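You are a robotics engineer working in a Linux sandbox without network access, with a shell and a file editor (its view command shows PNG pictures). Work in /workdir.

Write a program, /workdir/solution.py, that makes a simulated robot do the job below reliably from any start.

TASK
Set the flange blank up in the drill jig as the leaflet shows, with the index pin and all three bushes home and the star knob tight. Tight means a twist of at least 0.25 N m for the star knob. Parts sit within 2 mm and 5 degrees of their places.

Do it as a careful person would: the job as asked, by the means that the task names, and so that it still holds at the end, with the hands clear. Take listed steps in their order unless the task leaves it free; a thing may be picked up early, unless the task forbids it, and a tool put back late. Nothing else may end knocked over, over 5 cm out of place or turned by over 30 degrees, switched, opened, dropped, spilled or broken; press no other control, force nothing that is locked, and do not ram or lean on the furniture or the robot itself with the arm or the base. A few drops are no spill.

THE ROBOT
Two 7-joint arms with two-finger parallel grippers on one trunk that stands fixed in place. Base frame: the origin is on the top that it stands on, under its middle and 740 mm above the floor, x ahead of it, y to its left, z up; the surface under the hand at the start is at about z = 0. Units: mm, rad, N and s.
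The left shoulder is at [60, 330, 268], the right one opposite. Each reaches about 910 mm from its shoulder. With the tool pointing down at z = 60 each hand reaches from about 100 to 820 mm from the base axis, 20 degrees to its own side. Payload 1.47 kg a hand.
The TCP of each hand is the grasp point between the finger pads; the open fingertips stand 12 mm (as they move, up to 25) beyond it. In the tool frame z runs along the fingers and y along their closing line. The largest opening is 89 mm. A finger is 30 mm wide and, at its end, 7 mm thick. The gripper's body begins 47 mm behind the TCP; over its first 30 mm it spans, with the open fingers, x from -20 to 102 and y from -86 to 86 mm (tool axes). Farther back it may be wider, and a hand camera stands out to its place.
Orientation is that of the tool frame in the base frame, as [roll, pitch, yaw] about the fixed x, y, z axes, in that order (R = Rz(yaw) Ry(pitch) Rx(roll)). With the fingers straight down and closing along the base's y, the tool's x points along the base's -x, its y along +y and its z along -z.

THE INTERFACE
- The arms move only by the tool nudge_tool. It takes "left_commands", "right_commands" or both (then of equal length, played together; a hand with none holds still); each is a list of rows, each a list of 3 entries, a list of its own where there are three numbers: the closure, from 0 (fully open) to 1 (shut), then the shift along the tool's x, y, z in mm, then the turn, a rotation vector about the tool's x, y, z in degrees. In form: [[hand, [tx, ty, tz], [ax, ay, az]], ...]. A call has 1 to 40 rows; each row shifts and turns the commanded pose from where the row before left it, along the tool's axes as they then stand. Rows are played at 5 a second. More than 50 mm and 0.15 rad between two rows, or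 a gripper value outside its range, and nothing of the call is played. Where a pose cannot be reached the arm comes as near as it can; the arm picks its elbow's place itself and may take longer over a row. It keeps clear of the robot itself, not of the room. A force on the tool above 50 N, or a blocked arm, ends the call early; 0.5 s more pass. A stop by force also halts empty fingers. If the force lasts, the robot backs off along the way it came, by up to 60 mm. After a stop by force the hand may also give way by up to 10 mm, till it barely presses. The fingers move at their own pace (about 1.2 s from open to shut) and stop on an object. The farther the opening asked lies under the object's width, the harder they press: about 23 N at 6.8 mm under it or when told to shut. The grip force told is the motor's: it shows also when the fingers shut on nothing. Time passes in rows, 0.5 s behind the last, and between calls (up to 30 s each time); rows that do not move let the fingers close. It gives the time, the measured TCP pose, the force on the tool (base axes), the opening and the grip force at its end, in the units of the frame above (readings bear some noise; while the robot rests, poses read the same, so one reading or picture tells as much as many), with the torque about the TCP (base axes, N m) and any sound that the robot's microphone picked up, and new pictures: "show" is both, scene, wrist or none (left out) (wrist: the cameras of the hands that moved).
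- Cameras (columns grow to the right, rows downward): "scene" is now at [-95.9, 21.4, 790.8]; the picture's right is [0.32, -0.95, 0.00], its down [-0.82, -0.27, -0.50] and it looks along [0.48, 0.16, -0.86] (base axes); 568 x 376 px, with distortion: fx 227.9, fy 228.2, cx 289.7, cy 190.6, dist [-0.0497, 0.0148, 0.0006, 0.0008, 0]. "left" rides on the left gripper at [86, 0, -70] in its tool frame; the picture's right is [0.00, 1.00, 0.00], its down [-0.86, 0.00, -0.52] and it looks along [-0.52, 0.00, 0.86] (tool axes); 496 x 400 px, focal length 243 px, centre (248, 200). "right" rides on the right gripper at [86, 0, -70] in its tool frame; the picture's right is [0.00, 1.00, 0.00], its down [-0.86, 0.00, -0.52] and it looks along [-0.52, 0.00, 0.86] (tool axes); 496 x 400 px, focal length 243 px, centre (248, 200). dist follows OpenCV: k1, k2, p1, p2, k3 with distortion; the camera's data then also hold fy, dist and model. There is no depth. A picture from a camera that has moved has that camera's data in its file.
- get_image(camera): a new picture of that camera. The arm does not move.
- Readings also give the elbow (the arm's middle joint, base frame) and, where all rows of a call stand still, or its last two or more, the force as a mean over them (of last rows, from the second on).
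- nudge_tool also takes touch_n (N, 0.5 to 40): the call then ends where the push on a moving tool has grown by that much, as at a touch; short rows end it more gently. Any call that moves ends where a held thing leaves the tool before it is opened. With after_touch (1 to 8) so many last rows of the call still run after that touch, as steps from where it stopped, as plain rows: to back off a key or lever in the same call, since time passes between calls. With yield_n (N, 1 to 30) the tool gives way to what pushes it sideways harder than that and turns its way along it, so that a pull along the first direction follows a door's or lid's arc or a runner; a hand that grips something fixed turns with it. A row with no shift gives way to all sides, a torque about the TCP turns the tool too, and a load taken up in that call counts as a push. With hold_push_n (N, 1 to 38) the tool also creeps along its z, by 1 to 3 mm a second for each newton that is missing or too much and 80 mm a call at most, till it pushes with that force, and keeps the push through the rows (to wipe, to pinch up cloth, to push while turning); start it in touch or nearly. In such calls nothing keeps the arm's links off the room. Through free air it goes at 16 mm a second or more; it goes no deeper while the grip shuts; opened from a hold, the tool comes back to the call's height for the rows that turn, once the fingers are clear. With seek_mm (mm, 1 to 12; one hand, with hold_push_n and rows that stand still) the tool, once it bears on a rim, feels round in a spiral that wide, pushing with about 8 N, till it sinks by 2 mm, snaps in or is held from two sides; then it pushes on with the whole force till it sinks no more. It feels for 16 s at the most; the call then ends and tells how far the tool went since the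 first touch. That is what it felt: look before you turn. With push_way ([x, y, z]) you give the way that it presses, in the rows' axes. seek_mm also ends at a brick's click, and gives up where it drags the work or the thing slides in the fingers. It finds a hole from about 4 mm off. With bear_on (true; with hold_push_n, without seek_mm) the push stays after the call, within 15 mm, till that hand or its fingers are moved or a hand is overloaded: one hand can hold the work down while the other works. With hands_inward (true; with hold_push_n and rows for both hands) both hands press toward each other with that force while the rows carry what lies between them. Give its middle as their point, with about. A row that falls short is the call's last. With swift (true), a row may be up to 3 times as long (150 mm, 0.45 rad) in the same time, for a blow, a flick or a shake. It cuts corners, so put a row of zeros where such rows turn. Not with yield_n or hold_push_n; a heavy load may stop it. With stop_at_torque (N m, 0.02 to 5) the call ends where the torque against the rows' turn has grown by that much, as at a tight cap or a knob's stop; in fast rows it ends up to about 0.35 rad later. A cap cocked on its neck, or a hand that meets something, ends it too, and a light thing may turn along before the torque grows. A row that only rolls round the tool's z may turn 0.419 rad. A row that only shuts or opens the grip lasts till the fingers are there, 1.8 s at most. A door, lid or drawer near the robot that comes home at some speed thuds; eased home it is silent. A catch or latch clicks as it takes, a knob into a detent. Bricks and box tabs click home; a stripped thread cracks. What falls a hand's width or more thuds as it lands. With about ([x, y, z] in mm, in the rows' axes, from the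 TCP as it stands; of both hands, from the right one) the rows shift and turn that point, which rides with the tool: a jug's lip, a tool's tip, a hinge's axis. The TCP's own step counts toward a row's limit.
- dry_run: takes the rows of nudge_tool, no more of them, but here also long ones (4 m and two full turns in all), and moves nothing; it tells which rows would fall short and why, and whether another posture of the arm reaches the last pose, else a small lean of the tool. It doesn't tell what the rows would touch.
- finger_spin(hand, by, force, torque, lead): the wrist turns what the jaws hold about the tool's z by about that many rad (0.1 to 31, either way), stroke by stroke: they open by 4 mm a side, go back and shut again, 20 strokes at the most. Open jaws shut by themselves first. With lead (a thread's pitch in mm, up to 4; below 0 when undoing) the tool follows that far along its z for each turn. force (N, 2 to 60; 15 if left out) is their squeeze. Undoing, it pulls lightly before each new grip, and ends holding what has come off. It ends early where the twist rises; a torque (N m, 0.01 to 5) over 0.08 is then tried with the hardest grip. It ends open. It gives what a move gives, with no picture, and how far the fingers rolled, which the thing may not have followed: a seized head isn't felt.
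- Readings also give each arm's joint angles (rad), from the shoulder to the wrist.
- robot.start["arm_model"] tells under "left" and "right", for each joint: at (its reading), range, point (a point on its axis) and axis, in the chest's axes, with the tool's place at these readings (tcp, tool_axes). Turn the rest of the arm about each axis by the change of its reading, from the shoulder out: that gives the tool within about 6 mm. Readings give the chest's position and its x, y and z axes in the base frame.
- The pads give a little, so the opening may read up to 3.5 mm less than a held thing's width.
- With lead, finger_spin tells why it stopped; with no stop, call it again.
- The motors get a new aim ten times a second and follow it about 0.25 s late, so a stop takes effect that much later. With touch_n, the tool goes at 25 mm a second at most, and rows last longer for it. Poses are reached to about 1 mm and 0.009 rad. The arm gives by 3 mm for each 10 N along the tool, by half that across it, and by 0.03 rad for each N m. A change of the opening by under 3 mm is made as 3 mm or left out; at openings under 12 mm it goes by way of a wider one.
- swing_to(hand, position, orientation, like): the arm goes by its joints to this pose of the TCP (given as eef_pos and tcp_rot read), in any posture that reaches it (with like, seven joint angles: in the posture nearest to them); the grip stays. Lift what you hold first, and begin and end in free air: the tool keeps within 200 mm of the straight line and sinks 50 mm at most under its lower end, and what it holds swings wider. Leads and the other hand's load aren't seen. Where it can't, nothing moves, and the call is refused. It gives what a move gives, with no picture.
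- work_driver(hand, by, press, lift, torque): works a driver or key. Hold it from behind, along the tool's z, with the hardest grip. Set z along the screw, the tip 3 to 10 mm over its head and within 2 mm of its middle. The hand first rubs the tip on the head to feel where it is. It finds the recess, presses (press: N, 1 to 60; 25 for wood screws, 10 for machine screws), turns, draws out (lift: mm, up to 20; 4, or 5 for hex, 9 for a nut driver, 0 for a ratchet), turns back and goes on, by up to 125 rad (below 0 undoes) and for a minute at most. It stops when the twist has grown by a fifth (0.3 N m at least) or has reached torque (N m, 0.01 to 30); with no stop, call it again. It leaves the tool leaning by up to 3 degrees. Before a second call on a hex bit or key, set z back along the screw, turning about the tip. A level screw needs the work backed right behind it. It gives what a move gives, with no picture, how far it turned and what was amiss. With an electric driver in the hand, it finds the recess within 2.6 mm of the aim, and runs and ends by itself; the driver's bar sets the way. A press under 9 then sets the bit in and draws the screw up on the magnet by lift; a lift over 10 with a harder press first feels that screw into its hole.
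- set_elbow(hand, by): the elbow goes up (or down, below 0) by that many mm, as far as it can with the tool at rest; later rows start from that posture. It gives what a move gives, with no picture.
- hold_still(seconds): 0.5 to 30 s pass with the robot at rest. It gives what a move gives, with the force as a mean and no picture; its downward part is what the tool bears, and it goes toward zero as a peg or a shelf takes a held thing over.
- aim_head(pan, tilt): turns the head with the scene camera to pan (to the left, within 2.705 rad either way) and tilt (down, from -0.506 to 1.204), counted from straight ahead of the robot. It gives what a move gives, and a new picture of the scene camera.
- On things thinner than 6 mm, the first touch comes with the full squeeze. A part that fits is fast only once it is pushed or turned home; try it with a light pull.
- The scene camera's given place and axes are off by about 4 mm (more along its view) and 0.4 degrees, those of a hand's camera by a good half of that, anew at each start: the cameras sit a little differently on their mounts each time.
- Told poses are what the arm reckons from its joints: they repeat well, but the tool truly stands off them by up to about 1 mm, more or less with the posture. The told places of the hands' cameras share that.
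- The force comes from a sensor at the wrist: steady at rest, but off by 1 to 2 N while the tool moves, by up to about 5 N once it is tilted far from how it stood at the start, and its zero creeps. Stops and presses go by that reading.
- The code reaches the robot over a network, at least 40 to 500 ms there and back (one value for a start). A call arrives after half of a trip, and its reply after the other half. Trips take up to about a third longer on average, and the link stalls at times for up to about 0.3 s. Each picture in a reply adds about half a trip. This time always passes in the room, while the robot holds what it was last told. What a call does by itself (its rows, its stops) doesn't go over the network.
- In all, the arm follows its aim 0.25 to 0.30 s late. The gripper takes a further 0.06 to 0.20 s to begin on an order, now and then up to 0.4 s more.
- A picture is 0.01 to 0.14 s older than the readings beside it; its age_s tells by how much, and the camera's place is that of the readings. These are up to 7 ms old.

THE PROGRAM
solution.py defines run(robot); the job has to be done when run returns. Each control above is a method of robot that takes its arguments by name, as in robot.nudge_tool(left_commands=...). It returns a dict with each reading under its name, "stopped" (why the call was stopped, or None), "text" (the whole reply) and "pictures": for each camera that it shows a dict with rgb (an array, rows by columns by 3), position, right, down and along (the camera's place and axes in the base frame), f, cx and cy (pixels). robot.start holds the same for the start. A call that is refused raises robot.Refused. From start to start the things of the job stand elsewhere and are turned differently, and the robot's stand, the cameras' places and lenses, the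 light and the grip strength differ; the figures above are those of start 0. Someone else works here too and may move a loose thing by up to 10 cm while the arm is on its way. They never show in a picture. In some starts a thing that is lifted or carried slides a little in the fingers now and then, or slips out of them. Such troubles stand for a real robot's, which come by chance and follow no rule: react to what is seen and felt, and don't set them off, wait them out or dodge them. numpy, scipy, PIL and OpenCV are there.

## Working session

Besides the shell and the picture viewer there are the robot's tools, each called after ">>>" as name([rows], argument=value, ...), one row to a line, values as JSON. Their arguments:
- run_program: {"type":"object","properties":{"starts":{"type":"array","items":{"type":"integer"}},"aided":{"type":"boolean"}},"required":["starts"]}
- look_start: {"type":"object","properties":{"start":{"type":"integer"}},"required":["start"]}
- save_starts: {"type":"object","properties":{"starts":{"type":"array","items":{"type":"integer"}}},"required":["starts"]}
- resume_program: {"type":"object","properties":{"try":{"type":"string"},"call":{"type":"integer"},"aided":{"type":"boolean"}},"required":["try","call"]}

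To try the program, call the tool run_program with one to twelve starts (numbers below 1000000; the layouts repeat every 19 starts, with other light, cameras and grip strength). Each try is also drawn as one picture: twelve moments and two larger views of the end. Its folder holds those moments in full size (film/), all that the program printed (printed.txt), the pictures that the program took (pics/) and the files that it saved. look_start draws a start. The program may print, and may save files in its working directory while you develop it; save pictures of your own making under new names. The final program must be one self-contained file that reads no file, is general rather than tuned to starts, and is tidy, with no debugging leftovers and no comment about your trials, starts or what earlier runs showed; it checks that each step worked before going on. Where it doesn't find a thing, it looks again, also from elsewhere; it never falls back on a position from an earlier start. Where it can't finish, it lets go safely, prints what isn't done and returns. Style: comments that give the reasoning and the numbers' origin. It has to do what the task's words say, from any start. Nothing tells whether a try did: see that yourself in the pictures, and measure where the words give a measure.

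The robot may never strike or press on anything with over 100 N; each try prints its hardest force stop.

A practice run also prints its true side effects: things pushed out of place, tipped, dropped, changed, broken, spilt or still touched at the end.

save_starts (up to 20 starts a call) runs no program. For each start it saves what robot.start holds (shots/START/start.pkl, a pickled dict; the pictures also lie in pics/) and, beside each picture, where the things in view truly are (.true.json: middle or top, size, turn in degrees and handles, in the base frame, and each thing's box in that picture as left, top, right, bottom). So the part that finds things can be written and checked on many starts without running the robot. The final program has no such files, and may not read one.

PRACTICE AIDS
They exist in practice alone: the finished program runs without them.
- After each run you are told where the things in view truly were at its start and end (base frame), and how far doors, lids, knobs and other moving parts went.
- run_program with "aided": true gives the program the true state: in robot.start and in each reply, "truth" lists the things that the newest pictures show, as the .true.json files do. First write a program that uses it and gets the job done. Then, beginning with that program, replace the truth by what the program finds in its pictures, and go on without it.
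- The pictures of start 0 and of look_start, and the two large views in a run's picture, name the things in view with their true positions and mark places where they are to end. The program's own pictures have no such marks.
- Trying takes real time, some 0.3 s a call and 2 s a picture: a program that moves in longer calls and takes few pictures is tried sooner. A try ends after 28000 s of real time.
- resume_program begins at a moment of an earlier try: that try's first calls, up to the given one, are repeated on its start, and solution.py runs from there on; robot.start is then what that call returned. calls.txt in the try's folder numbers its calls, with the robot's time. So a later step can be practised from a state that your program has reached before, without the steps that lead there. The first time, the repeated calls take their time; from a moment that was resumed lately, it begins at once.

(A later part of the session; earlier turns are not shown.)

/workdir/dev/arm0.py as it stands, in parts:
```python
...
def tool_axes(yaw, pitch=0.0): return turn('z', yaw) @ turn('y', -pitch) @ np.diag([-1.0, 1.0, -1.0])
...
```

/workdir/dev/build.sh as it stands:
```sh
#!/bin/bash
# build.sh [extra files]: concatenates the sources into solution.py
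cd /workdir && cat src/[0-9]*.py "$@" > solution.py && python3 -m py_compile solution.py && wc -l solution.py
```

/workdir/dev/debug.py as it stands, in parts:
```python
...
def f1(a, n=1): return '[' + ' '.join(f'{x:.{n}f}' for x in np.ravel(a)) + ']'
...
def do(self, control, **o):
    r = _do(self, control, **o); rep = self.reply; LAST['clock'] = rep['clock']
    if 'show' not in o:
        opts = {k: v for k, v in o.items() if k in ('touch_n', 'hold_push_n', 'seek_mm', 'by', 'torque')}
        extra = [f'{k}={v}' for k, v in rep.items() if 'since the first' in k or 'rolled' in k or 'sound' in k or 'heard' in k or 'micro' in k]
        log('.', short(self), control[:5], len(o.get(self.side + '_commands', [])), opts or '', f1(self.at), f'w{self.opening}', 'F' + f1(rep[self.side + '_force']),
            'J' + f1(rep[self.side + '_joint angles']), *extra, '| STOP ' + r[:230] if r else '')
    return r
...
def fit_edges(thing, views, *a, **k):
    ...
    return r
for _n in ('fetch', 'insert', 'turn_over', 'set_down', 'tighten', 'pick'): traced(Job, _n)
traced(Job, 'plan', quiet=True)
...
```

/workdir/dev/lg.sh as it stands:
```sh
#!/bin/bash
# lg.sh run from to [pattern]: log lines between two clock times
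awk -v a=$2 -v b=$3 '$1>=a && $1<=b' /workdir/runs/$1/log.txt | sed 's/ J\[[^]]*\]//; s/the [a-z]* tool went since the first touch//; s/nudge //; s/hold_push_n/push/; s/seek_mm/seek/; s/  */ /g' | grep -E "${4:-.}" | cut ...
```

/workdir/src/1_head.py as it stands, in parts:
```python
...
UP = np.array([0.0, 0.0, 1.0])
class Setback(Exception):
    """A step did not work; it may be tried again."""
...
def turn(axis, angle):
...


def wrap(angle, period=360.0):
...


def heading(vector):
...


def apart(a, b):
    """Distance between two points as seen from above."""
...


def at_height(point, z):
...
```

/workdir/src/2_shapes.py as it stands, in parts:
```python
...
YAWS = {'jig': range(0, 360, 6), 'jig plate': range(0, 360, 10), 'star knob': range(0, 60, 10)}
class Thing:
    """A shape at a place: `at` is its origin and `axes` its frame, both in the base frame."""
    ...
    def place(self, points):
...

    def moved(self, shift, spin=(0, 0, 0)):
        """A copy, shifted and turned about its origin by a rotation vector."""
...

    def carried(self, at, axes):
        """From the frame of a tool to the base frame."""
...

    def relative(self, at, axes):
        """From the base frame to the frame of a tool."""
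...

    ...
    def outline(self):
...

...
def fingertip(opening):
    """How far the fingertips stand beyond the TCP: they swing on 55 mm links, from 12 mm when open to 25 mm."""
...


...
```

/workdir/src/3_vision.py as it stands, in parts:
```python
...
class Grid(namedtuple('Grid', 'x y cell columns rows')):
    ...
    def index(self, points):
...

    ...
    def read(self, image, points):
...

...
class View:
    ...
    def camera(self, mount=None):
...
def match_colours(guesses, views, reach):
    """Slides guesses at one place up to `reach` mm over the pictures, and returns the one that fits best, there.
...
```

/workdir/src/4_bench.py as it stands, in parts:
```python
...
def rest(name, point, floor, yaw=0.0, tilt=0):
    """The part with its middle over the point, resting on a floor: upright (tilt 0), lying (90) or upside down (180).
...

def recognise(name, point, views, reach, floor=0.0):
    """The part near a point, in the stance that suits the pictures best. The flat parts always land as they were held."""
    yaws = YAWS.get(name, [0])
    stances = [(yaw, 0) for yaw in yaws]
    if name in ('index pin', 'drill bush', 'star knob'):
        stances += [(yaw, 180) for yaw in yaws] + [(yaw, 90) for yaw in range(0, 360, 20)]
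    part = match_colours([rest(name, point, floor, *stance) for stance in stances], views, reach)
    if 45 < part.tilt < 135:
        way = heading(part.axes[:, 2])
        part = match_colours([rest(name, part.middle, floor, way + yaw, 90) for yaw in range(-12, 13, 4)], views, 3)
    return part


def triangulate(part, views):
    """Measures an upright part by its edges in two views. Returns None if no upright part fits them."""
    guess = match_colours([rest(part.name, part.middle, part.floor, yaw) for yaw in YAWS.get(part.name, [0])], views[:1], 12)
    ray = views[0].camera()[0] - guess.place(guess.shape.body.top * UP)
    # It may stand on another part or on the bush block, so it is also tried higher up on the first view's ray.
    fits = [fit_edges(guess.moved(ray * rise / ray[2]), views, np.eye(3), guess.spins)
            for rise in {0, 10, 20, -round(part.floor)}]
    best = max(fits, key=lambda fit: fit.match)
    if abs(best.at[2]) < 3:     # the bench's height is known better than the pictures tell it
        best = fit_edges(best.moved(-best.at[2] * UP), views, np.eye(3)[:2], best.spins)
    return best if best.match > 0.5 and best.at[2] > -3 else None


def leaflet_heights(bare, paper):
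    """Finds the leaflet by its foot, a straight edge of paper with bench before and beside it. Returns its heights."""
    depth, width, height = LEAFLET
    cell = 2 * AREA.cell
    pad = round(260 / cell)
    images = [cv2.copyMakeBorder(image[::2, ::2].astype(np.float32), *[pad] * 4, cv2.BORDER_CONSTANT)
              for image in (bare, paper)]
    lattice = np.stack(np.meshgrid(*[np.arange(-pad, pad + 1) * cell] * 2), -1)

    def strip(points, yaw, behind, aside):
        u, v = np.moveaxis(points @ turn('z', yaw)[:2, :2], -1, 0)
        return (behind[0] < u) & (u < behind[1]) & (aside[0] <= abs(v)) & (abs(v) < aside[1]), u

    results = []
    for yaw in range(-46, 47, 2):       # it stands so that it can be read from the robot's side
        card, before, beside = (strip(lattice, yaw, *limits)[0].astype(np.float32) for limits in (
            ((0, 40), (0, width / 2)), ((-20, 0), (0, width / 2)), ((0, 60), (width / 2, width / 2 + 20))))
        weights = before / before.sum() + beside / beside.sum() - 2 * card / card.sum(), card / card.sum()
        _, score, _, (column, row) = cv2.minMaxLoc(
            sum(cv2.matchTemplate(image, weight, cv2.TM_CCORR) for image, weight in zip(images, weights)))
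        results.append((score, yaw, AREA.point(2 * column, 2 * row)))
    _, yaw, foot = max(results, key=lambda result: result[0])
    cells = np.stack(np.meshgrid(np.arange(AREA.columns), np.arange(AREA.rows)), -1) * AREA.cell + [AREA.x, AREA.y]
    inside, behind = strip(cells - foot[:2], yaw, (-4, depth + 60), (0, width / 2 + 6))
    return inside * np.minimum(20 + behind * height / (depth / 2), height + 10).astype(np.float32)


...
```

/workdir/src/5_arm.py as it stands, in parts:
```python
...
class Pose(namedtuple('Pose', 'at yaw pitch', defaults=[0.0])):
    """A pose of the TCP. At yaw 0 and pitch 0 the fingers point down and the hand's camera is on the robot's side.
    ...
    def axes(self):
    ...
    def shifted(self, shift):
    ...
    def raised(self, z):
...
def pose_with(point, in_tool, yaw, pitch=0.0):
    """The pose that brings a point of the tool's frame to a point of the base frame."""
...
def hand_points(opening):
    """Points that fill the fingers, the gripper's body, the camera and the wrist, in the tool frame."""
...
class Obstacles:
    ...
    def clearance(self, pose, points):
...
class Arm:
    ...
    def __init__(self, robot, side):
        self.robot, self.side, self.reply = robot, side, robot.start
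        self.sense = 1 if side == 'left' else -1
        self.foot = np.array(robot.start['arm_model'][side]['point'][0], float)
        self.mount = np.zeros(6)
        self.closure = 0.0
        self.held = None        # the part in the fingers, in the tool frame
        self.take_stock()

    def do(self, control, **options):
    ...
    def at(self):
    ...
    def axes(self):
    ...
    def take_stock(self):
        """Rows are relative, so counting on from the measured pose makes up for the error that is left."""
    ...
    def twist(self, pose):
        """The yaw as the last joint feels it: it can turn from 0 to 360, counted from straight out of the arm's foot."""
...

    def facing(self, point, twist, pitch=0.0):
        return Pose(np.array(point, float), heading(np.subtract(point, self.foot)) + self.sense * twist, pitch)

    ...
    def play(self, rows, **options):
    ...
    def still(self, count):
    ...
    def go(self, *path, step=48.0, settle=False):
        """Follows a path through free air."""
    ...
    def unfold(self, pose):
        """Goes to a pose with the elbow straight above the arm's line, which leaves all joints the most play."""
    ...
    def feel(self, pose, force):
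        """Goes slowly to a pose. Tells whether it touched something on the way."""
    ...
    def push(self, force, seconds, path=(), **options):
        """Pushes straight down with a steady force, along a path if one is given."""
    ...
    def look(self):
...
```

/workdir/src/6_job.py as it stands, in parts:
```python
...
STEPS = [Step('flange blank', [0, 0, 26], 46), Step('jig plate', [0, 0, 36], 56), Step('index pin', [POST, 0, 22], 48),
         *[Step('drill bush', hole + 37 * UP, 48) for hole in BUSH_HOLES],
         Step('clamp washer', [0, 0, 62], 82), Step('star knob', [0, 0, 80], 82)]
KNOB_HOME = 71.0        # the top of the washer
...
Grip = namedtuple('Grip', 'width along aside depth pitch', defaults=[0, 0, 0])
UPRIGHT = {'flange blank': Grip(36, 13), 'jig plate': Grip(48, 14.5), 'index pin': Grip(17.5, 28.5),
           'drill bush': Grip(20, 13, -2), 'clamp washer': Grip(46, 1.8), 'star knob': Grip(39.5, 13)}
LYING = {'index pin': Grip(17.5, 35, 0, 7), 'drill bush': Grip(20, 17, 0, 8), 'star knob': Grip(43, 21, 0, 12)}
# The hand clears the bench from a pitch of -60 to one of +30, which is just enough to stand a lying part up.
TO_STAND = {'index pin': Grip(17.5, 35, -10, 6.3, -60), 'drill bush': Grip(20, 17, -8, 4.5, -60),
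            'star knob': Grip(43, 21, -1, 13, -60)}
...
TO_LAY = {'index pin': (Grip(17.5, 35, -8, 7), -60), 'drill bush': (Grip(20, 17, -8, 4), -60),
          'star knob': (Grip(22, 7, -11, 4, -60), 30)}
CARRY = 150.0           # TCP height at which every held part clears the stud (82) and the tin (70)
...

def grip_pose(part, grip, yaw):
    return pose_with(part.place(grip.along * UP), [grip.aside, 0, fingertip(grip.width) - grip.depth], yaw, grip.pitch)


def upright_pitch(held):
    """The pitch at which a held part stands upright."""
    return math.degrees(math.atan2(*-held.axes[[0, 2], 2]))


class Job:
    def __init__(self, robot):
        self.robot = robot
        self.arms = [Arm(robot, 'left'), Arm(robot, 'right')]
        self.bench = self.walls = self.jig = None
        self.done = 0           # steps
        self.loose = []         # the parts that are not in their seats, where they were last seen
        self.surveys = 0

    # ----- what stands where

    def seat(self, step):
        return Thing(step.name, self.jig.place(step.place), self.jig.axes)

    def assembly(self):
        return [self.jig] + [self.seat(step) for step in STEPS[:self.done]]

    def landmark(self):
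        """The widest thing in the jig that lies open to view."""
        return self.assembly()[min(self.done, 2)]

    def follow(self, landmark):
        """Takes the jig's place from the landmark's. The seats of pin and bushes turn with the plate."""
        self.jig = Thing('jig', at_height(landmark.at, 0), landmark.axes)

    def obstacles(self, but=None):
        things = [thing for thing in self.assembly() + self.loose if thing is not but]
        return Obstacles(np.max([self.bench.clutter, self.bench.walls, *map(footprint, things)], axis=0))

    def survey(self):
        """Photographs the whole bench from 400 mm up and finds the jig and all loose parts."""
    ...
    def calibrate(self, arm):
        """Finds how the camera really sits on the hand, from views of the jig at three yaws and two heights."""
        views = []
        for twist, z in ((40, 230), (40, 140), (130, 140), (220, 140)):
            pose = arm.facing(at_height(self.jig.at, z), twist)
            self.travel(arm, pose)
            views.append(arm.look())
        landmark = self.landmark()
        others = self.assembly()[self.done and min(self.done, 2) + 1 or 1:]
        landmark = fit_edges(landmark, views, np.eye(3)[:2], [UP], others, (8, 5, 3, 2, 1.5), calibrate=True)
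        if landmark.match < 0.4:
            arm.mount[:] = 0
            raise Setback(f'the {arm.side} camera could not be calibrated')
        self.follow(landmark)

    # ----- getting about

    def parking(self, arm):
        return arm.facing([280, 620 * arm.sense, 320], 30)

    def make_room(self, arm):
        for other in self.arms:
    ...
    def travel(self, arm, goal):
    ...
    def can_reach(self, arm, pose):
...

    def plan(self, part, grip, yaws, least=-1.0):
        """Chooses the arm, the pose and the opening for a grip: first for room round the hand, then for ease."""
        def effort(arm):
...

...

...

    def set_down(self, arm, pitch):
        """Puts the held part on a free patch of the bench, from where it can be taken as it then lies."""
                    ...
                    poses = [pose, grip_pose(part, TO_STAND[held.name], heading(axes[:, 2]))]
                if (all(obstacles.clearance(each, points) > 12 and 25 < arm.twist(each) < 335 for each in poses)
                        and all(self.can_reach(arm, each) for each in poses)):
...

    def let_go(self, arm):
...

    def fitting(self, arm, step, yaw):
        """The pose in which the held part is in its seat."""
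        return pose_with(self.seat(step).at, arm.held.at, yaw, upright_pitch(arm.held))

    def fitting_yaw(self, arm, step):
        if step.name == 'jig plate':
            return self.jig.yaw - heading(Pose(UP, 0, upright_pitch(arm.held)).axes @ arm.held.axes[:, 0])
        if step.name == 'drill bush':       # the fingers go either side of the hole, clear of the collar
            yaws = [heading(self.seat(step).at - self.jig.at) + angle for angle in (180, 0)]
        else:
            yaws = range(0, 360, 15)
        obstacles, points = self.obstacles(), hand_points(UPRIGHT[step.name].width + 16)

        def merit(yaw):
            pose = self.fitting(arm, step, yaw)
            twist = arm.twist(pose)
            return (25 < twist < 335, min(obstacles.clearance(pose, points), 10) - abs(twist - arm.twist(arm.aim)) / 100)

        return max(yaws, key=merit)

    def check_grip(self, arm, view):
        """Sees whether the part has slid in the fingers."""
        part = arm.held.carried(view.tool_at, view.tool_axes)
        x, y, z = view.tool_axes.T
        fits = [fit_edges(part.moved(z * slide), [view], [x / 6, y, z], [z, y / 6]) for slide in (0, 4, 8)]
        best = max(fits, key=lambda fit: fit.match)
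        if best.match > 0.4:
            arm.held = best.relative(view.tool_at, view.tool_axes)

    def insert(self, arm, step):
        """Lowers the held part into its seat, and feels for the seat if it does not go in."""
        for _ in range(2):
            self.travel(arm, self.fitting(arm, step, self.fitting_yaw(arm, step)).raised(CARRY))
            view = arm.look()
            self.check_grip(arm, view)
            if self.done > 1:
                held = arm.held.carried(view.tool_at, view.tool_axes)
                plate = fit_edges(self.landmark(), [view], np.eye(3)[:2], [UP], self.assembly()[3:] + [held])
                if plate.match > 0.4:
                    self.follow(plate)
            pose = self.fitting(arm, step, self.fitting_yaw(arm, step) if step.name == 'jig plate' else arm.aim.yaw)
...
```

```bash
cd /workdir && python3 - <<'E'
p='src/4_bench.py'; s=open(p).read()
old=s[s.index("def recognise(name"):s.index("def leaflet_heights")]
new='''def recognise(name, point, views, reach, floor=0.0):
    """The part near a point, in the stance whose colours suit the pictures best.

    The flat parts land as they were held. The black knob looks much the same either way up; triangulate tells that.
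    """
    stances = [(yaw, 0) for yaw in YAWS.get(name, [0])]
    if name in ('index pin', 'drill bush'):
        stances.append((0, 180))
    if name in ('index pin', 'drill bush', 'star knob'):
        stances += [(yaw, 90) for yaw in range(0, 360, 20)]
    part = match_colours([rest(name, point, floor, *stance) for stance in stances], views, reach)
    if 45 < part.tilt < 135:
        way = heading(part.axes[:, 2])
        part = match_colours([rest(name, part.middle, floor, way + yaw, 90) for yaw in range(-12, 13, 4)], views, 3)
    return part


def triangulate(part, views):
    """Measures a standing part by its edges in two views. Returns None if no standing part fits them."""
    name, head = part.name, part.shape.body
    guess = match_colours([rest(name, part.middle, part.floor, yaw) for yaw in YAWS.get(name, [0])], views[:1], 12)
    ray = views[0].camera()[0] - guess.place(head.top * UP)
    # Along the first view's ray it may also stand higher, on another thing, or lower, on the bench or on its head.
    heights = {round(z) for z in (part.floor, part.floor + 10, part.floor + 20, 0, -head.foot)}
    fits = [fit_edges(guess.moved(ray * (z - guess.at[2]) / ray[2]), views, np.eye(3), guess.spins) for z in heights]
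    best = max(fits, key=lambda fit: fit.match)
    if best.match < 0.5:
        return None
    if best.at[2] < -5:
        return rest(name, best.at, 0, best.yaw, 180) if abs(best.at[2] + head.foot) < 4 else None
    if best.at[2] < 3:      # the bench's height is known better than the pictures tell it
        return fit_edges(best.moved(-best.at[2] * UP), views, np.eye(3)[:2], best.spins)
    return best


'''
s=s.replace(old,new)
open(p,'w').write(s)

p='src/5_arm.py'; s=open(p).read()
s=s.replace("""        self.mount = np.zeros(6)
""","""        self.mount = np.zeros(6)
        self.jig_at = None      # the two arms' told poses differ by up to 2 mm, so each has its own place for the jig
""")
s=s.replace('''    def facing(self''','''    def may_reach(self, pose):
        """A quick test: the wrist, 247 mm behind the TCP, cannot come nearer than 190 mm to the first joint's axis."""
        return 190 < apart(pose.at - 247 * pose.axes[:, 2], self.foot) < 830 and 25 < self.twist(pose) < 335

    def facing(self''')
open(p,'w').write(s)

p='src/6_job.py'; s=open(p).read()
old=s[s.index("def grip_pose("):s.index("def upright_pitch")]
new='''def grip_pose(part, grip, yaw):
    return pose_with(part.place(grip.along * UP), [grip.aside, 0, fingertip(grip.width) - grip.depth], yaw, grip.pitch)


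def ways_to_take(part):
    """The grips for a part as it rests, the best first: each with its yaws, the room that it needs round the hand, and
    the pitch at which the part is then to be put down again, or None if it can go straight to the jig."""
    name, yaws = part.name, range(0, 360, 15)
    if name == 'star knob':     # across its flats
        yaws = [part.yaw + angle for angle in range(0, 360, 60)]
    if part.tilt > 135:
        return [(TO_LAY[name][0], yaws, -1, TO_LAY[name][1])]
    if part.tilt > 45:
        way = heading(part.axes[:, 2])
        return [(TO_STAND[name], [way], 5, 30), (LYING[name], [way, way + 180], -1, 0)]
    grip = UPRIGHT[name]
    ways = [(grip, yaws, -1, None)]
    for pitch in (20, -20, 30, -35):    # only a leaning hand gets at a part that stands close to an arm's foot
        if name not in LYING:           # a flat part is taken 6 mm from the fingers' lower corner
            grip = Grip(grip.width, UPRIGHT[name].along + 6 * math.sin(math.radians(abs(pitch))), math.copysign(9, pitch))
        ways.append((grip._replace(pitch=pitch), yaws, -1, pitch))
    return ways


'''
s=s.replace(old,new)
s=s.replace("'drill bush': Grip(20, 17, -8, 4.5, -60),","'drill bush': Grip(20, 17, -9, 6.5, -60),")

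old=s[s.index("    def follow(self"):s.index("    def obstacles(self")]
new='''    def locate_jig(self, arm, views, held=(), **options):
        """Takes the jig's place from the widest thing in it that lies open to view. Tells whether it was seen.

        Once the plate is on, its yaw counts as the jig's: the seats of pin and bushes turn with it.
        """
        landmark, *others = self.assembly()[min(self.done, 2):]
        seen = fit_edges(landmark, views, np.eye(3)[:2], landmark.spins, [*others, *held], **options)
        if seen.match > 0.4:
            self.jig = Thing('jig', at_height(seen.at, 0), seen.axes)
            arm.jig_at = self.jig.at
        return seen.match > 0.4

'''
s=s.replace(old,new)
old=s[s.index("    def landmark(self"):s.index("    def locate_jig")]
s=s.replace(old,'')
old=s[s.index("        landmark = self.landmark()\n"):s.index("    # ----- getting about")]
new='''        if not self.locate_jig(arm, views, reaches=(8, 5, 3, 2, 1.5), calibrate=True):
            arm.mount[:] = 0
            raise Setback(f'the {arm.side} camera could not be calibrated')

'''
s=s.replace(old,new)

old=s[s.index("    def plan(self"):s.index("    def set_down(self")]
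new='''    def plan(self, part, grip, yaws, least):
        """Chooses the arm, the pose and the opening for a grip: first for room round the hand, then for ease."""
        def effort(arm):
            distance = apart(part.at, arm.foot)
            return max(0, 240 - distance, distance - 560) + 60 * (apart(arm.aim.at, self.parking(arm).at) < 30)

        obstacles = self.obstacles(but=part)
        for arm in sorted(self.arms, key=effort):
            options = []
            for pose in filter(arm.may_reach, [grip_pose(part, grip, yaw) for yaw in yaws]):
                poses = [arm.aim, pose]
                if part.name == 'jig plate' and not grip.pitch:     # the grip also settles the hand's yaw in the jig
                    poses.append(Pose(self.jig.at, pose.yaw + self.jig.yaw - part.yaw))
                turning = np.abs(np.diff([arm.twist(each) for each in poses])).sum()
                for spare in (22, 12):
                    room = obstacles.clearance(pose, hand_points(grip.width + spare))
                    if room > least and arm.may_reach(poses[-1]):
                        options.append((min(room, 12) + spare / 4 - turning / 100, pose, grip.width + spare))
            if options:
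                self.make_room(arm)
            refused = set()
            for _, pose, opening in sorted(options, key=lambda option: -option[0]):
                sector = arm.twist(pose) // 30
                if sector not in refused and self.can_reach(arm, pose):
                    return arm, pose, opening
                refused.add(sector)
        return None

    def sight(self, part, views, reach):
        """Finds the part anew in close views, and notes where it is, or that it is gone."""
        self.loose.remove(part)
        seen = triangulate(part, views) if len(views) > 1 else None
        if not seen:
            seen = recognise(part.name, part.middle, views, reach, part.floor)
            if seen.match < 0.2:
                raise Setback(f'the {part.name} is not where it was')
        self.loose.append(seen)
        return seen

    def approach(self, arm, part, pose, opening):
        """Goes to just above the part, looking at it twice on the way. Returns it as now seen."""
        arm.closure = 1 - opening / 89
        self.travel(arm, pose.raised(CARRY))
        views = [arm.look()]
        seen = self.sight(part, views, 40)
        if apart(seen.middle, part.middle) > 12:
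            return seen
        above = max(part.outline()[:, 2].max(), seen.outline()[:, 2].max()) + 42    # the fingertips stay 17 mm off
        arm.go(pose.shifted(at_height(seen.middle - part.middle, above - pose.at[2])), step=30)
        return self.sight(seen, [*views, arm.look()], 8)

    def pick(self, arm, part, grip):
        """Grips the part with the hand that is just above it."""
        yaw = arm.aim.yaw
        if 45 < part.tilt < 135:
            yaw += wrap(heading(part.axes[:, 2]) - yaw, 180)
        elif part.name == 'star knob':
            yaw += wrap(part.yaw - yaw, 60)
        pose = grip_pose(part, grip, yaw)
        arm.go(pose._replace(at=at_height(pose.at, arm.aim.at[2] - 10)))
        if arm.feel(pose, 6) and arm.at[2] > pose.at[2] + 3:
            raise Setback(f'something is in the way of the fingers at the {part.name}')
        arm.grip(0)
        arm.take_stock()
        if not -5 < arm.opening - grip.width < 4.5:
            raise Setback(f'the fingers did not get the {part.name}')
        arm.held = part.relative(arm.at, arm.axes)
        arm.held.at[1] -= arm.held.place(grip.along * UP)[1]        # the jaws centre it
        self.loose.remove(part)

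    def fetch(self, name):
        """Gets a part upright into a hand that points down, if need be by way of the bench. Returns that arm."""
        for _ in range(12):
            parts = [part for part in self.loose if part.name == name]
            if not parts:
                self.survey()
                continue
            part = max(parts, key=lambda part: (part.tilt < 45, part.match))
            for grip, yaws, least, pitch in ways_to_take(part):
                plan = self.plan(part, grip, yaws, least)
                if plan:
                    break
            else:
                self.loose.remove(part)
                raise Setback(f'no hand can get at the {name}')
            arm, pose, opening = plan
            if not arm.mount.any():
                self.calibrate(arm)
                continue
            seen = self.approach(arm, part, pose, opening)
            if np.linalg.norm(seen.middle - part.middle) < 12 and seen.axes[:, 2] @ part.axes[:, 2] > 0.9:
                self.pick(arm, seen, grip)
                if pitch is None:
                    return arm
                self.set_down(arm, pitch)
        raise Setback(f'the {name} could not be taken')

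'''
s=s.replace(old,new)
s=s.replace("obstacles.clearance(each, points) > 12 and 25 < arm.twist(each) < 335 for each","arm.may_reach(each) and obstacles.clearance(each, points) > 12 for each")

old=s[s.index("    def fitting(self"):]
new='''    def fitting(self, arm, step, yaw):
        """The pose in which the held part is in its seat."""
        if step.name == 'jig plate':
            yaw = self.jig.yaw - heading(Pose(UP, 0).axes @ arm.held.axes[:, 0])
        return pose_with(self.seat(step).at, arm.held.at, yaw)

    def fitting_yaw(self, arm, step):
        yaws = range(0, 360, 15)
        if step.name == 'drill bush':       # the fingers go either side of the hole, clear of the collar
            yaws = [heading(self.seat(step).at - self.jig.at) + angle for angle in (180, 0)]
        obstacles, points = self.obstacles(), hand_points(UPRIGHT[step.name].width + 16)

        def merit(yaw):
            pose = self.fitting(arm, step, yaw)
            turning = abs(arm.twist(pose) - arm.twist(arm.aim))
            return arm.may_reach(pose), min(obstacles.clearance(pose, points), 10) - turning / 100

        return max(yaws, key=merit)

    def check_grip(self, arm, view):
        """Sees whether the part has slid down or turned in the fingers."""
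        part = arm.held.carried(view.tool_at, view.tool_axes)
        _, across, down = view.tool_axes.T
        fits = [fit_edges(part.moved(down * slide), [view], [across, down], part.spins) for slide in (0, 4, 8)]
        best = max(fits, key=lambda fit: fit.match)
        if best.match > 0.4:
            arm.held = best.relative(view.tool_at, view.tool_axes)

    def insert(self, arm, step):
        """Lowers the held part into its seat, and feels for the seat if it does not go in."""
        self.jig.at = arm.jig_at
        for _ in range(2):
            yaw = self.fitting_yaw(arm, step)
            self.travel(arm, self.fitting(arm, step, yaw).raised(CARRY))
            view = arm.look()
            self.check_grip(arm, view)
            if self.done > 1:       # the blank and the plate hide the jig
                self.locate_jig(arm, [view], [arm.held.carried(view.tool_at, view.tool_axes)])
            pose, depth = self.fitting(arm, step, yaw), step.entry - step.place[2]
            arm.go(pose.raised(CARRY), pose.shifted((depth + 4) * UP), step=25)
            if self.press_home(arm, pose, depth):
                return
            arm.go(arm.aim.raised(CARRY), step=20)
        raise Setback(f'the {step.name} does not go in')

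    def press_home(self, arm, pose, depth):
        def left():
            return arm.at[2] - pose.at[2]

        arm.push(10, 1.2 + depth / 14, yield_n=2)
        for _ in range(2):
            if left() > depth - 2.5 and left() > 2:
                arm.push(8, 0.6, seek_mm=4)
            if left() > 2:
                arm.push(14, 1.2 + left() / 14, yield_n=2)
        return left() < 2

    def check_seat(self, arm, step):
        """Looks whether the part, now let go, is in its seat."""
        seat, view = self.seat(step), arm.look()
        seen = fit_edges(seat, [view], [UP, view.tool_axes[:, 1]], seat.spins, self.assembly())
        askew = abs(wrap(seen.yaw - seat.yaw)) if step.name == 'jig plate' else 0
        if seen.match < 0.3 or np.linalg.norm(seen.at - seat.at) > 2 or askew > 2:
            self.loose.append(seen if seen.match > 0.3 else seat)
            raise Setback(f'the {step.name} is not home')

    def tighten(self, arm, step):
        """Screws the knob down: 9 mm at a pitch of 1.5 mm, six turns."""
        arm.held = None
        for _ in range(5):
            stopped = arm.do('finger_spin', hand=arm.side, by=20, force=20, torque=0.5, lead=1.5)
            arm.take_stock()
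            if stopped:
                break
        arm.closure = 1 - arm.opening / 89
        self.let_go(arm)
        self.check_seat(arm, step._replace(place=[0, 0, KNOB_HOME]))

    def recover(self):
        """Leaves both hands empty and off the bench."""
        for arm in self.arms:
            arm.take_stock()
            if arm.held and arm.opening > 8:
                self.set_down(arm, upright_pitch(arm.held))
            arm.held = None
            if arm.aim.at[2] < CARRY - 5:
                self.let_go(arm)
                arm.go(arm.aim.raised(CARRY))

    def work(self):
        for arm in self.arms:
            arm.unfold(self.parking(arm))
        setbacks = 0
        while self.done < len(STEPS) and setbacks < 8:
            step = STEPS[self.done]
            try:
                if setbacks:
                    self.recover()
                arm = self.fetch(step.name)
                self.insert(arm, step)
                if step.name == 'star knob':
                    self.tighten(arm, step)
                else:
                    self.let_go(arm)
                    self.check_seat(arm, step)
                self.done, setbacks = self.done + 1, 0
            except (Setback, self.robot.Refused) as setback:
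                print(setback)
                setbacks += 1


def run(robot):
    job = Job(robot)
    job.work()
    for arm in job.arms:
        job.travel(arm, job.parking(arm))
    for step in STEPS[job.done:]:
        print(f'Not done: the {step.name} is not fitted.')
'''
s=s.replace(old,new)
open(p,'w').write(s)

p='dev/debug.py'; s=open(p).read()
s=s.replace("'turn_over', ","").replace("'by', 'torque')","'by', 'torque', 'yield_n')")
s=s.replace("f'w{self.opening}', 'F'","f'a{f1(Rotation.from_matrix(self.axes).as_euler(\"xyz\", degrees=True) % 360 - [180, 0, 180] - [0, 360 * (self.axes[2, 0] > 0), 0])}' if 'hold_push_n' in o else '', f'w{self.opening}', 'F'")
open(p,'w').write(s)
E
grep -n "fitting_yaw\|landmark\|follow" src/*.py | head; cat > dev/x2.py <<'E'


def run(robot):
    """Insertion trials with deliberate offsets."""
    job = Job(robot); OUT = open('exp.txt', 'w')
    for arm in job.arms: arm.unfold(job.parking(arm))
    def trials(arm, step, cases):
        depth = step.entry - step.place[2]
        arm.push(6, 1.0, yield_n=1.5); home = Pose(arm.at.copy(), arm.aim.yaw)
        print(step.name, 'home', f1(home.at), 'believed', f1(job.fitting(arm, step, arm.aim.yaw).at), file=OUT, flush=True)
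        for off, way, kind in cases:
            arm.go(arm.aim.shifted((depth + 10 - arm.at[2] + home.at[2]) * UP), step=10); arm.play(arm.still(1)); arm.take_stock()
            d = turn('z', way)[:, 0] * off
            arm.go(home.shifted(d + (depth + 4) * UP), step=25); t0 = LAST['clock']; a0 = arm.at - home.at
            T = 1.2 + depth / 14
            if kind == 'p8': arm.push(8, T)
            if kind == 'p16': arm.push(16, T)
            if kind == 'y10': arm.push(10, T, yield_n=2)
            if kind == 'y16': arm.push(16, T, yield_n=2)
            if kind == 'y6': arm.push(6, T, yield_n=1)
            if kind == 'seek': arm.push(12, 0.6, seek_mm=3)
            tilt = math.degrees(math.acos(-arm.axes[2, 2]))
            print(f'{kind} off {off} way {way} start {f1(a0)} end {f1(arm.at - home.at)} F {f1(arm.reply[arm.side + "_force"])} tilt {tilt:.1f} {LAST["clock"] - t0:.1f}s', (arm.reply['stopped'] or '')[30:90], file=OUT, flush=True)
        arm.go(arm.aim.shifted((depth + 10 - arm.at[2] + home.at[2]) * UP), step=10); arm.play(arm.still(1)); arm.take_stock()
        arm.go(home.shifted((depth + 4) * UP), step=25); job.press_home(arm, home, depth)
    while job.done < 4:
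        step = STEPS[job.done]
        try:
            arm = job.fetch(step.name); job.insert(arm, step)
            if job.done == 3:
                trials(arm, step, [(o, w, k) for o, w in ((0.7, 0), (1.2, 90), (1.2, 180), (2, 270), (2, 45)) for k in ('p8', 'p16', 'y6', 'y10', 'y16', 'seek')] + [(3, 130, 'y10'), (3, 130, 'seek')])
            job.let_go(arm); job.check_seat(arm, step); job.done += 1
        except Setback as e:
            print(e); job.recover()
            if LAST['clock'] > 600: break
    print('clock', LAST['clock'])
E
dev/build.sh dev/debug.py dev/x2.py
```

```text
src/1_head.py:4:Only the hand cameras are used. They survey the bench, calibrate themselves on the empty jig, and then follow each
src/6_job.py:80:        landmark, *others = self.assembly()[min(self.done, 2):]
src/6_job.py:81:        seen = fit_edges(landmark, views, np.eye(3)[:2], landmark.spins, [*others, *held], **options)
src/6_job.py:310:    def fitting_yaw(self, arm, step):
src/6_job.py:336:            yaw = self.fitting_yaw(arm, step)
1320 solution.py
```

>>> run_program(starts=[43,33], aided=true)

```text
start 43: the program ran to its end; ended at 606 s after 359 calls; force stops 0; side effects: none; picture: runs/016_start43/film.png
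truly, at the start (base frame, mm): flange blank middle [192.0, 288.0, 15.0], turned -46.0 degrees; jig plate middle [465.0, 530.0, 13.0], turned 118.0 degrees; drill bush middle [308.0, -43.0, 12.0], turned 53.0 degrees; drill bush middle [145.0, 174.0, 12.0], turned 76.0 degrees; drill bush middle [257.0, 2.0, 12.0], turned 23.0 degrees; index pin middle [210.0, 12.0, 22.0], turned 90.0 degrees; clamp washer middle [305.0, 65.0, 5.0], turned -24.0 degrees; star knob middle [319.0, -210.0, 14.0], turned 12.0 degrees; bush block middle [410.0, -70.0, 11.0], turned -90.0 degrees; flange jig leaflet middle [593.0, 130.0, 133.0], turned -98.0 degrees; sealed tin middle [650.0, -330.0, 35.0], turned -102.0 degrees
truly, at the end (base frame, mm): flange blank middle [340.0, 200.0, 41.0], turned -56.0 degrees; jig plate middle [340.0, 184.0, 49.0], turned -90.0 degrees; drill bush middle [340.0, 239.0, 48.0], turned 53.0 degrees; drill bush middle [200.0, 239.0, 12.0], turned -71.0 degrees; drill bush middle [257.0, 2.0, 12.0], turned 23.0 degrees; index pin middle [340.0, 126.0, 44.0], turned 124.0 degrees; clamp washer middle [305.0, 65.0, 5.0], turned -24.0 degrees; star knob middle [319.0, -210.0, 14.0], turned 12.0 degrees; bush block middle [410.0, -70.0, 11.0], turned -90.0 degrees; flange jig leaflet middle [593.0, 130.0, 133.0], turned -98.0 degrees
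the flange blank slipped out of the fingers
the right hand did not arrive: stopped in row 20 (left hand): the arm was blocked (arm near the other arm); the commanded pose is now the measured one
the jig plate does not go in
the index pin is not home
the drill bush slipped out of the fingers
the drill bush does not go in
clock 606.0

start 33: the program ran to its end; ended at 537 s after 303 calls; force stops 0; side effects: none; picture: runs/016_start33/film.png
truly, at the start (base frame, mm): flange blank middle [191.0, 328.0, 15.0], turned -95.0 degrees; jig plate middle [440.0, 420.0, 13.0], turned -117.0 degrees; drill bush middle [654.0, -295.0, 12.0], turned -53.0 degrees; drill bush middle [331.0, 144.0, 12.0], turned -101.0 degrees; index pin middle [588.0, -378.0, 22.0], turned -120.0 degrees; clamp washer middle [343.0, -233.0, 5.0], turned 92.0 degrees; star knob middle [484.0, 45.0, 14.0], turned -12.0 degrees; bush block middle [460.0, -220.0, 11.0], turned -90.0 degrees; flange jig leaflet middle [664.0, 42.0, 133.0], turned -91.0 degrees
truly, at the end (base frame, mm): flange blank middle [390.0, 50.0, 41.0], turned -127.0 degrees; jig plate middle [390.0, 33.0, 49.0], turned -90.0 degrees; drill bush middle [389.0, 86.0, 57.0], turned -125.0 degrees; drill bush middle [179.0, -65.0, 12.0], turned -84.0 degrees; index pin middle [390.0, -24.0, 44.0], turned -100.0 degrees; clamp washer middle [343.0, -233.0, 5.0], turned 92.0 degrees; star knob middle [484.0, 45.0, 14.0], turned -12.0 degrees; flange jig leaflet middle [664.0, 42.0, 133.0], turned -91.0 degrees; bush block middle [460.0, -220.0, 11.0], turned -90.0 degrees
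the fingers did not get the flange blank
the flange blank is not where it was
clock 536.6
```

```bash
cd /workdir && cut -c1-150 runs/016_start33/exp.txt; W=190 dev/lg.sh 016_start33 30 200 | grep -v "^[0-9.]* fit" | head -90
```

```text
drill bush home [389.5 88.6 73.5] believed [389.2 89.1 74.9]
p8 off 0.7 way 0 start [-0.2 0.0 15.5] end [1.1 0.0 -0.1] F [-1.7 3.0 10.0] tilt 0.2 2.7s 
p16 off 0.7 way 0 start [1.1 0.1 13.8] end [1.4 -0.3 0.0] F [-4.9 5.4 17.6] tilt 0.2 2.7s 
y6 off 0.7 way 0 start [0.8 -0.2 14.9] end [0.9 0.2 0.0] F [0.5 -0.7 3.0] tilt 0.0 2.6s 
y10 off 0.7 way 0 start [0.6 0.5 15.4] end [1.5 -0.1 -0.1] F [-0.7 1.5 11.0] tilt 0.1 2.7s 
y16 off 0.7 way 0 start [0.9 0.3 15.4] end [1.7 0.1 -0.1] F [-2.6 1.9 19.5] tilt 0.1 2.7s 
seek off 0.7 way 0 start [0.5 -0.2 15.0] end [-0.4 -0.6 0.2] F [0.1 0.0 -0.2] tilt 0.9 11.1s it sank and bears again, or is held from two sides; the c
p8 off 1.2 way 90 start [0.6 0.4 16.0] end [0.7 0.4 -0.1] F [-2.4 -0.5 7.3] tilt 0.1 2.7s 
p16 off 1.2 way 90 start [-0.5 1.2 15.4] end [0.4 0.3 0.1] F [-4.5 2.7 16.2] tilt 0.1 2.7s 
y6 off 1.2 way 90 start [-0.2 0.8 15.5] end [-0.1 0.5 0.0] F [0.6 -1.4 3.0] tilt 0.1 2.7s 
y10 off 1.2 way 90 start [-0.6 1.3 15.0] end [0.2 0.4 -0.1] F [-0.7 0.7 11.2] tilt 0.1 2.7s 
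y16 off 1.2 way 90 start [0.3 1.2 15.2] end [1.0 0.4 0.1] F [-1.3 0.3 15.7] tilt 0.0 2.7s 
seek off 1.2 way 90 start [-0.1 1.0 15.1] end [1.7 -0.4 0.2] F [-0.6 0.1 1.3] tilt 0.6 8.4s it sank and bears again, or is held from two sides; the co
p8 off 1.2 way 180 start [-1.2 -0.2 15.2] end [0.1 -0.3 0.1] F [-0.4 1.1 6.0] tilt 0.1 2.7s 
p16 off 1.2 way 180 start [-1.1 0.6 15.3] end [0.4 -0.4 0.0] F [-4.3 2.1 15.2] tilt 0.1 2.7s 
y6 off 1.2 way 180 start [-1.1 0.2 15.5] end [-0.1 0.0 -0.1] F [0.0 -1.0 5.4] tilt 0.1 2.6s 
y10 off 1.2 way 180 start [-1.3 0.2 16.0] end [-0.6 0.2 -0.1] F [-1.8 0.8 11.1] tilt 0.1 2.7s 
y16 off 1.2 way 180 start [-0.4 -0.7 14.7] end [0.0 0.3 0.1] F [1.5 0.2 13.7] tilt 0.1 2.7s 
seek off 1.2 way 180 start [-0.3 0.7 15.5] end [0.8 0.2 0.1] F [-1.1 -3.6 7.3] tilt 0.5 18.1s 
p8 off 2 way 270 start [0.1 -1.7 15.3] end [1.0 -0.9 7.9] F [-0.9 3.0 6.0] tilt 0.2 2.7s 
p16 off 2 way 270 start [-0.5 -2.0 15.3] end [0.3 -1.7 -0.3] F [-5.3 3.7 14.0] tilt 0.1 2.7s 
y6 off 2 way 270 start [-0.4 -1.2 15.8] end [0.3 -1.5 0.1] F [1.2 -0.9 4.5] tilt 0.1 2.6s 
y10 off 2 way 270 start [0.3 -2.0 15.3] end [0.4 -2.0 -0.2] F [-0.1 0.6 9.5] tilt 0.1 2.7s 
y16 off 2 way 270 start [0.2 -1.3 14.1] end [1.0 -1.4 0.0] F [-1.5 1.2 16.9] tilt 0.1 2.7s 
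seek off 2 way 270 start [-0.6 -2.1 15.0] end [1.0 -1.8 0.2] F [-0.3 0.3 1.6] tilt 1.0 9.5s it sank and bears again, or is held from two sides; the co
p8 off 2 way 45 start [2.1 1.7 15.6] end [3.1 0.8 5.5] F [-1.6 0.4 7.7] tilt 0.1 2.7s 
p16 off 2 way 45 start [1.9 2.2 14.9] end [3.0 -0.3 0.0] F [-4.7 0.5 16.0] tilt 0.1 2.6s 
y6 off 2 way 45 start [1.5 1.4 14.9] end [2.4 1.2 0.0] F [-0.3 -0.9 4.3] tilt 0.2 2.7s 
y10 off 2 way 45 start [2.1 1.1 16.0] end [3.5 0.4 -0.2] F [0.2 0.0 9.0] tilt 0.1 2.7s 
y16 off 2 way 45 start [1.6 2.1 15.4] end [4.2 0.6 0.0] F [0.3 0.1 15.6] tilt 0.2 2.7s 
seek off 2 way 45 start [2.3 1.8 15.4] end [0.3 -2.0 -0.1] F [1.5 2.0 7.8] tilt 0.2 18.1s 
y10 off 3 way 130 start [-1.4 2.1 14.8] end [-0.5 1.5 -0.3] F [-0.1 0.4 9.2] tilt 0.1 2.6s 
seek off 3 way 130 start [-1.5 2.1 15.3] end [-0.8 -1.5 0.2] F [1.3 0.0 6.9] tilt 0.0 18.2s 
 30.6 . R 5 [510.8 -360.5 316.0] w88.9 F[-0.1 0.3 0.2] 
 31.5 . look v6 R P([510.8 -360.4 316.0] y-25 p-10)
 34.4 . R 7 [517.0 -53.3 316.0] w88.9 F[-0.2 0.2 0.2] 
 35.5 . look v7 R P([516.9 -53.2 316.1] y6 p-10)
 38.0 . R 5 [316.4 -43.9 300.2] w88.9 F[-0.1 0.0 0.2] 
 38.9 . look v8 R P([316.4 -44.0 300.2] y19 p-25)
 38.9 = survey (<jig [392.0 55.2 0.0] y-90.0 t0.0 m0.54>)<blank [190.5 330.0 0.0] y0.0 t0.0 m0.91> <plate [445.9 434.8 0.0] y-120.0 t0.0 m0.86> <pin [591.0 -375.2 0.0] y0.0 t0.0 m0.58> <bush
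 51.8 . R 19 [280.1 -621.2 319.3] w88.9 F[0.1 -0.1 0.4] 
 51.8 = plan (L P([190.4 330.1 40.9] y135 p20) 58) 
 51.8 > calibrate L
 56.4 . L 15 [391.0 56.1 229.7] w88.9 F[0.0 -0.4 -0.2] 
 58.1 . look v9 L P([391.0 55.0 229.9] y0 p-0)
 59.3 . L 2 [391.6 53.8 139.9] w88.9 F[-0.1 -0.3 -0.5] 
 60.1 . look v10 L P([391.6 54.5 140.3] y0 p-0)
 63.9 . L 15 [392.6 55.1 139.3] w88.9 F[-0.3 -0.3 -0.3] 
 64.8 . look v11 L P([392.7 55.1 139.5] y90 p0)
 68.4 . L 14 [391.4 55.3 139.9] w88.9 F[0.1 -0.2 -0.1] 
 69.3 . look v12 L P([391.6 55.2 140.2] y-179 p0)
 69.3 fit (v9 v10 v11 v12) <jig [390.3 48.8 0.0] y-90.2 t0.0 m0.81> moved [-1.7 -6.3 0.0]
 69.3 = calibrate [-1.87 0.03 -1.54 0.06 -0.09 0.01]<jig [390.3 48.8 0.0] y-90.2 t0.0 m0.00> 
 74.6 . L 20 [279.6 621.6 317.4] w88.9 F[-0.1 -0.3 -0.1] 
 74.6 = plan (R P([190.5 330.0 37.2] y-135 p0) 58) 
 74.6 > calibrate R
 80.0 . R 19 [390.0 48.1 230.9] w88.9 F[0.1 -0.3 0.3] 
 81.7 . look v13 R P([390.0 48.2 231.1] y9 p0)
 82.9 . R 2 [389.6 49.7 139.7] w88.9 F[-0.1 -0.2 0.1] 
 83.8 . look v14 R P([389.5 49.5 139.6] y9 p0)
 87.6 . R 15 [390.7 48.9 139.8] w88.9 F[0.0 -0.1 0.2] 
 88.5 . look v15 R P([390.8 48.7 139.9] y-81 p0)
 92.1 . R 14 [390.9 48.8 139.8] w88.9 F[0.1 -0.2 0.4] 
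 92.9 . look v16 R P([390.9 48.5 139.8] y-171 p-0)
 92.9 fit (v13 v14 v15 v16) <jig [389.6 50.9 0.0] y-90.0 t0.0 m0.82> moved [-0.7 2.1 0.0]
 92.9 = calibrate [-2.61 0.17 -0.22 0.34 -0.11 0.00]<jig [389.6 50.9 0.0] y-90.0 t0.0 m0.00> 
 92.9 = plan (R P([190.5 330.0 37.2] y-135 p0) 58) 
 96.6 . R 9 [191.6 330.4 151.0] w58.1 F[0.0 -0.1 0.4] 
 98.3 . look v17 R P([190.0 330.3 149.9] y-135 p0)
 98.3 = sight <blank [190.5 328.3 0.0] y0.0 t0.0 m0.97> TRUE [191 328 15] y-95.0 t0 
 99.7 . R 3 [191.9 329.0 72.8] w58.1 F[0.0 0.0 0.7] 
 100.6 . look v18 R P([191.5 328.7 72.6] y-135 p-0)
 100.6 fit (v17 v18) <blank [190.5 328.9 0.7] y0.0 t0.0 m0.53> moved [0.0 0.7 0.7]
 100.6 fit (v17 v18) <blank [190.5 328.9 0.7] y0.0 t0.0 m0.53> moved [-2.8 -2.4 -9.3]
 100.6 fit (v17 v18) <blank [194.2 333.6 16.9] y0.0 t0.0 m0.08> moved [-1.9 -0.9 -3.1]
 100.6 fit (v17 v18) <blank [190.4 328.7 0.0] y0.0 t0.0 m0.54> moved [-0.2 -0.2 0.0]
 100.6 = sight <blank [190.4 328.7 0.0] y0.0 t0.0 m0.54> TRUE [168 256 15] y-95.0 t0 
 100.6 > pick R <blank [190.4 328.7 0.0] y0.0 t0.0 m0.54> 
 101.8 . R 1 [190.5 329.0 62.6] w58.1 F[-0.1 -0.3 0.4] 
 103.9 . R 7 {'touch_n': 6} [190.5 328.3 36.8] w58.1 F[0.0 -0.1 0.6] 
 105.8 . R 1 [190.4 328.4 37.2] w0.0 F[-0.1 -0.1 0.6] 
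 105.8 !! pick the fingers did not get the flange blank
 107.0 . R 1 [190.4 328.4 37.1] w16.0 F[-0.1 0.0 0.6] 
 108.1 . R 2 [189.7 328.2 81.7] w16.0 F[-0.2 -0.3 0.3] 
 109.3 . R 2 [190.3 328.2 149.5] w16.0 F[-0.3 0.1 0.5] 
 109.3 > fetch flange blank
 109.3 = plan (R P([190.4 328.7 37.2] y-135 p0) 58) 
 110.9 . R 1 [190.0 329.1 149.8] w58.1 F[-0.2 -0.2 0.5] 
 111.8 . look v19 R P([190.0 329.2 149.8] y-135 p0)
 111.8 !! sight the flange blank is not where it was
 111.8 > fetch flange blank
 111.8 > survey 
 118.7 . R 30 [280.2 -619.4 321.4] w58.1 F[-0.1 0.0 0.2] 
 120.2 . L 4 [248.5 593.7 299.9] w88.9 F[0.2 0.5 0.2] 
 121.1 . look v20 L P([248.7 593.4 299.5] y68 p-25)
 123.0 . L 5 [448.4 608.1 316.7] w88.9 F[-0.1 -0.2 -0.3] 
 123.9 . look v21 L P([448.2 608.4 316.7] y53 p-10)
 126.9 . L 7 [474.9 291.9 317.0] w88.9 F[0.2 -0.2 -0.2] 
 128.6 . look v22 L P([474.8 290.9 317.3] y17 p-10)
 130.4 . L 5 [277.7 279.3 300.7] w88.9 F[0.1 0.5 0.3] 
 131.3 . look v23 L P([277.7 279.3 300.6] y11 p-25)
 134.9 . L 14 [280.9 620.3 318.6] w88.9 F[-0.3 -0.1 -0.2] 
 138.4 . R 14 [277.8 -266.2 301.5] w58.1 F[0.2 0.1 0.8] 
 139.3 . look v24 R P([277.8 -266.7 301.3] y-9 p-25)
 141.2 . R 5 [475.4 -278.8 316.1] w58.1 F[-0.1 0.0 0.5] 
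 142.1 . look v25 R P([475.0 -278.8 316.4] y-15 p-10)
 145.0 . R 7 [475.9 26.9 317.2] w58.1 F[-0.2 -0.1 0.7] 
 146.9 . look v26 R P([475.9 27.8 317.3] y14 p-10)
 148.7 . R 5 [271.6 33.5 299.8] w58.1 F[-0.3 -0.6 0.5] 
 149.6 . look v27 R P([271.5 33.6 300.3] y30 p-25)
 149.6 = survey (<jig [389.6 50.9 0.0] y-90.0 t0.0 m0.00>)<blank [167.8 255.5 0.0] y0.0 t0.0 m0.97> <plate [445.9 431.9 0.0] y-120.0 t0.0 m0.90> <pin [590.1 -378.3 0.0] y0.0 t0.0 m0.49> <bus
 149.6 = plan (R P([167.8 255.5 37.2] y105 p0) 58) 
 161.7 . R 39 [167.6 256.3 149.3] w58.1 F[0.0 0.1 0.6] 
 162.6 . look v28 R P([167.5 256.2 149.5] y105 p0)
 162.6 = sight <blank [167.8 257.2 0.0] y0.0 t0.0 m0.95> TRUE [168 256 15] y-95.0 t0 
 164.0 . R 3 [167.6 256.6 72.0] w58.1 F[-0.2 -0.2 0.6] 
 164.9 . look v29 R P([167.6 256.8 72.0] y105 p-0)
 164.9 fit (v28 v29) <blank [167.5 256.2 -0.0] y0.0 t0.0 m0.98> moved [-0.2 -1.0 -0.0]
 164.9 fit (v28 v29) <blank [167.5 256.2 -0.0] y0.0 t0.0 m0.98> moved [-1.4 2.9 -10.0]
 164.9 fit (v28 v29) <blank [167.5 256.2 -0.0] y0.0 t0.0 m0.98> moved [-2.6 6.9 -20.0]
 164.9 fit (v28 v29) <blank [167.5 256.2 0.0] y0.0 t0.0 m0.98> moved [0.0 -0.0 0.0]
 164.9 = sight <blank [167.5 256.2 0.0] y0.0 t0.0 m0.98> TRUE [168 256 15] y-95.0 t0 
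 164.9 > pick R <blank [167.5 256.2 0.0] y0.0 t0.0 m0.98> 
```

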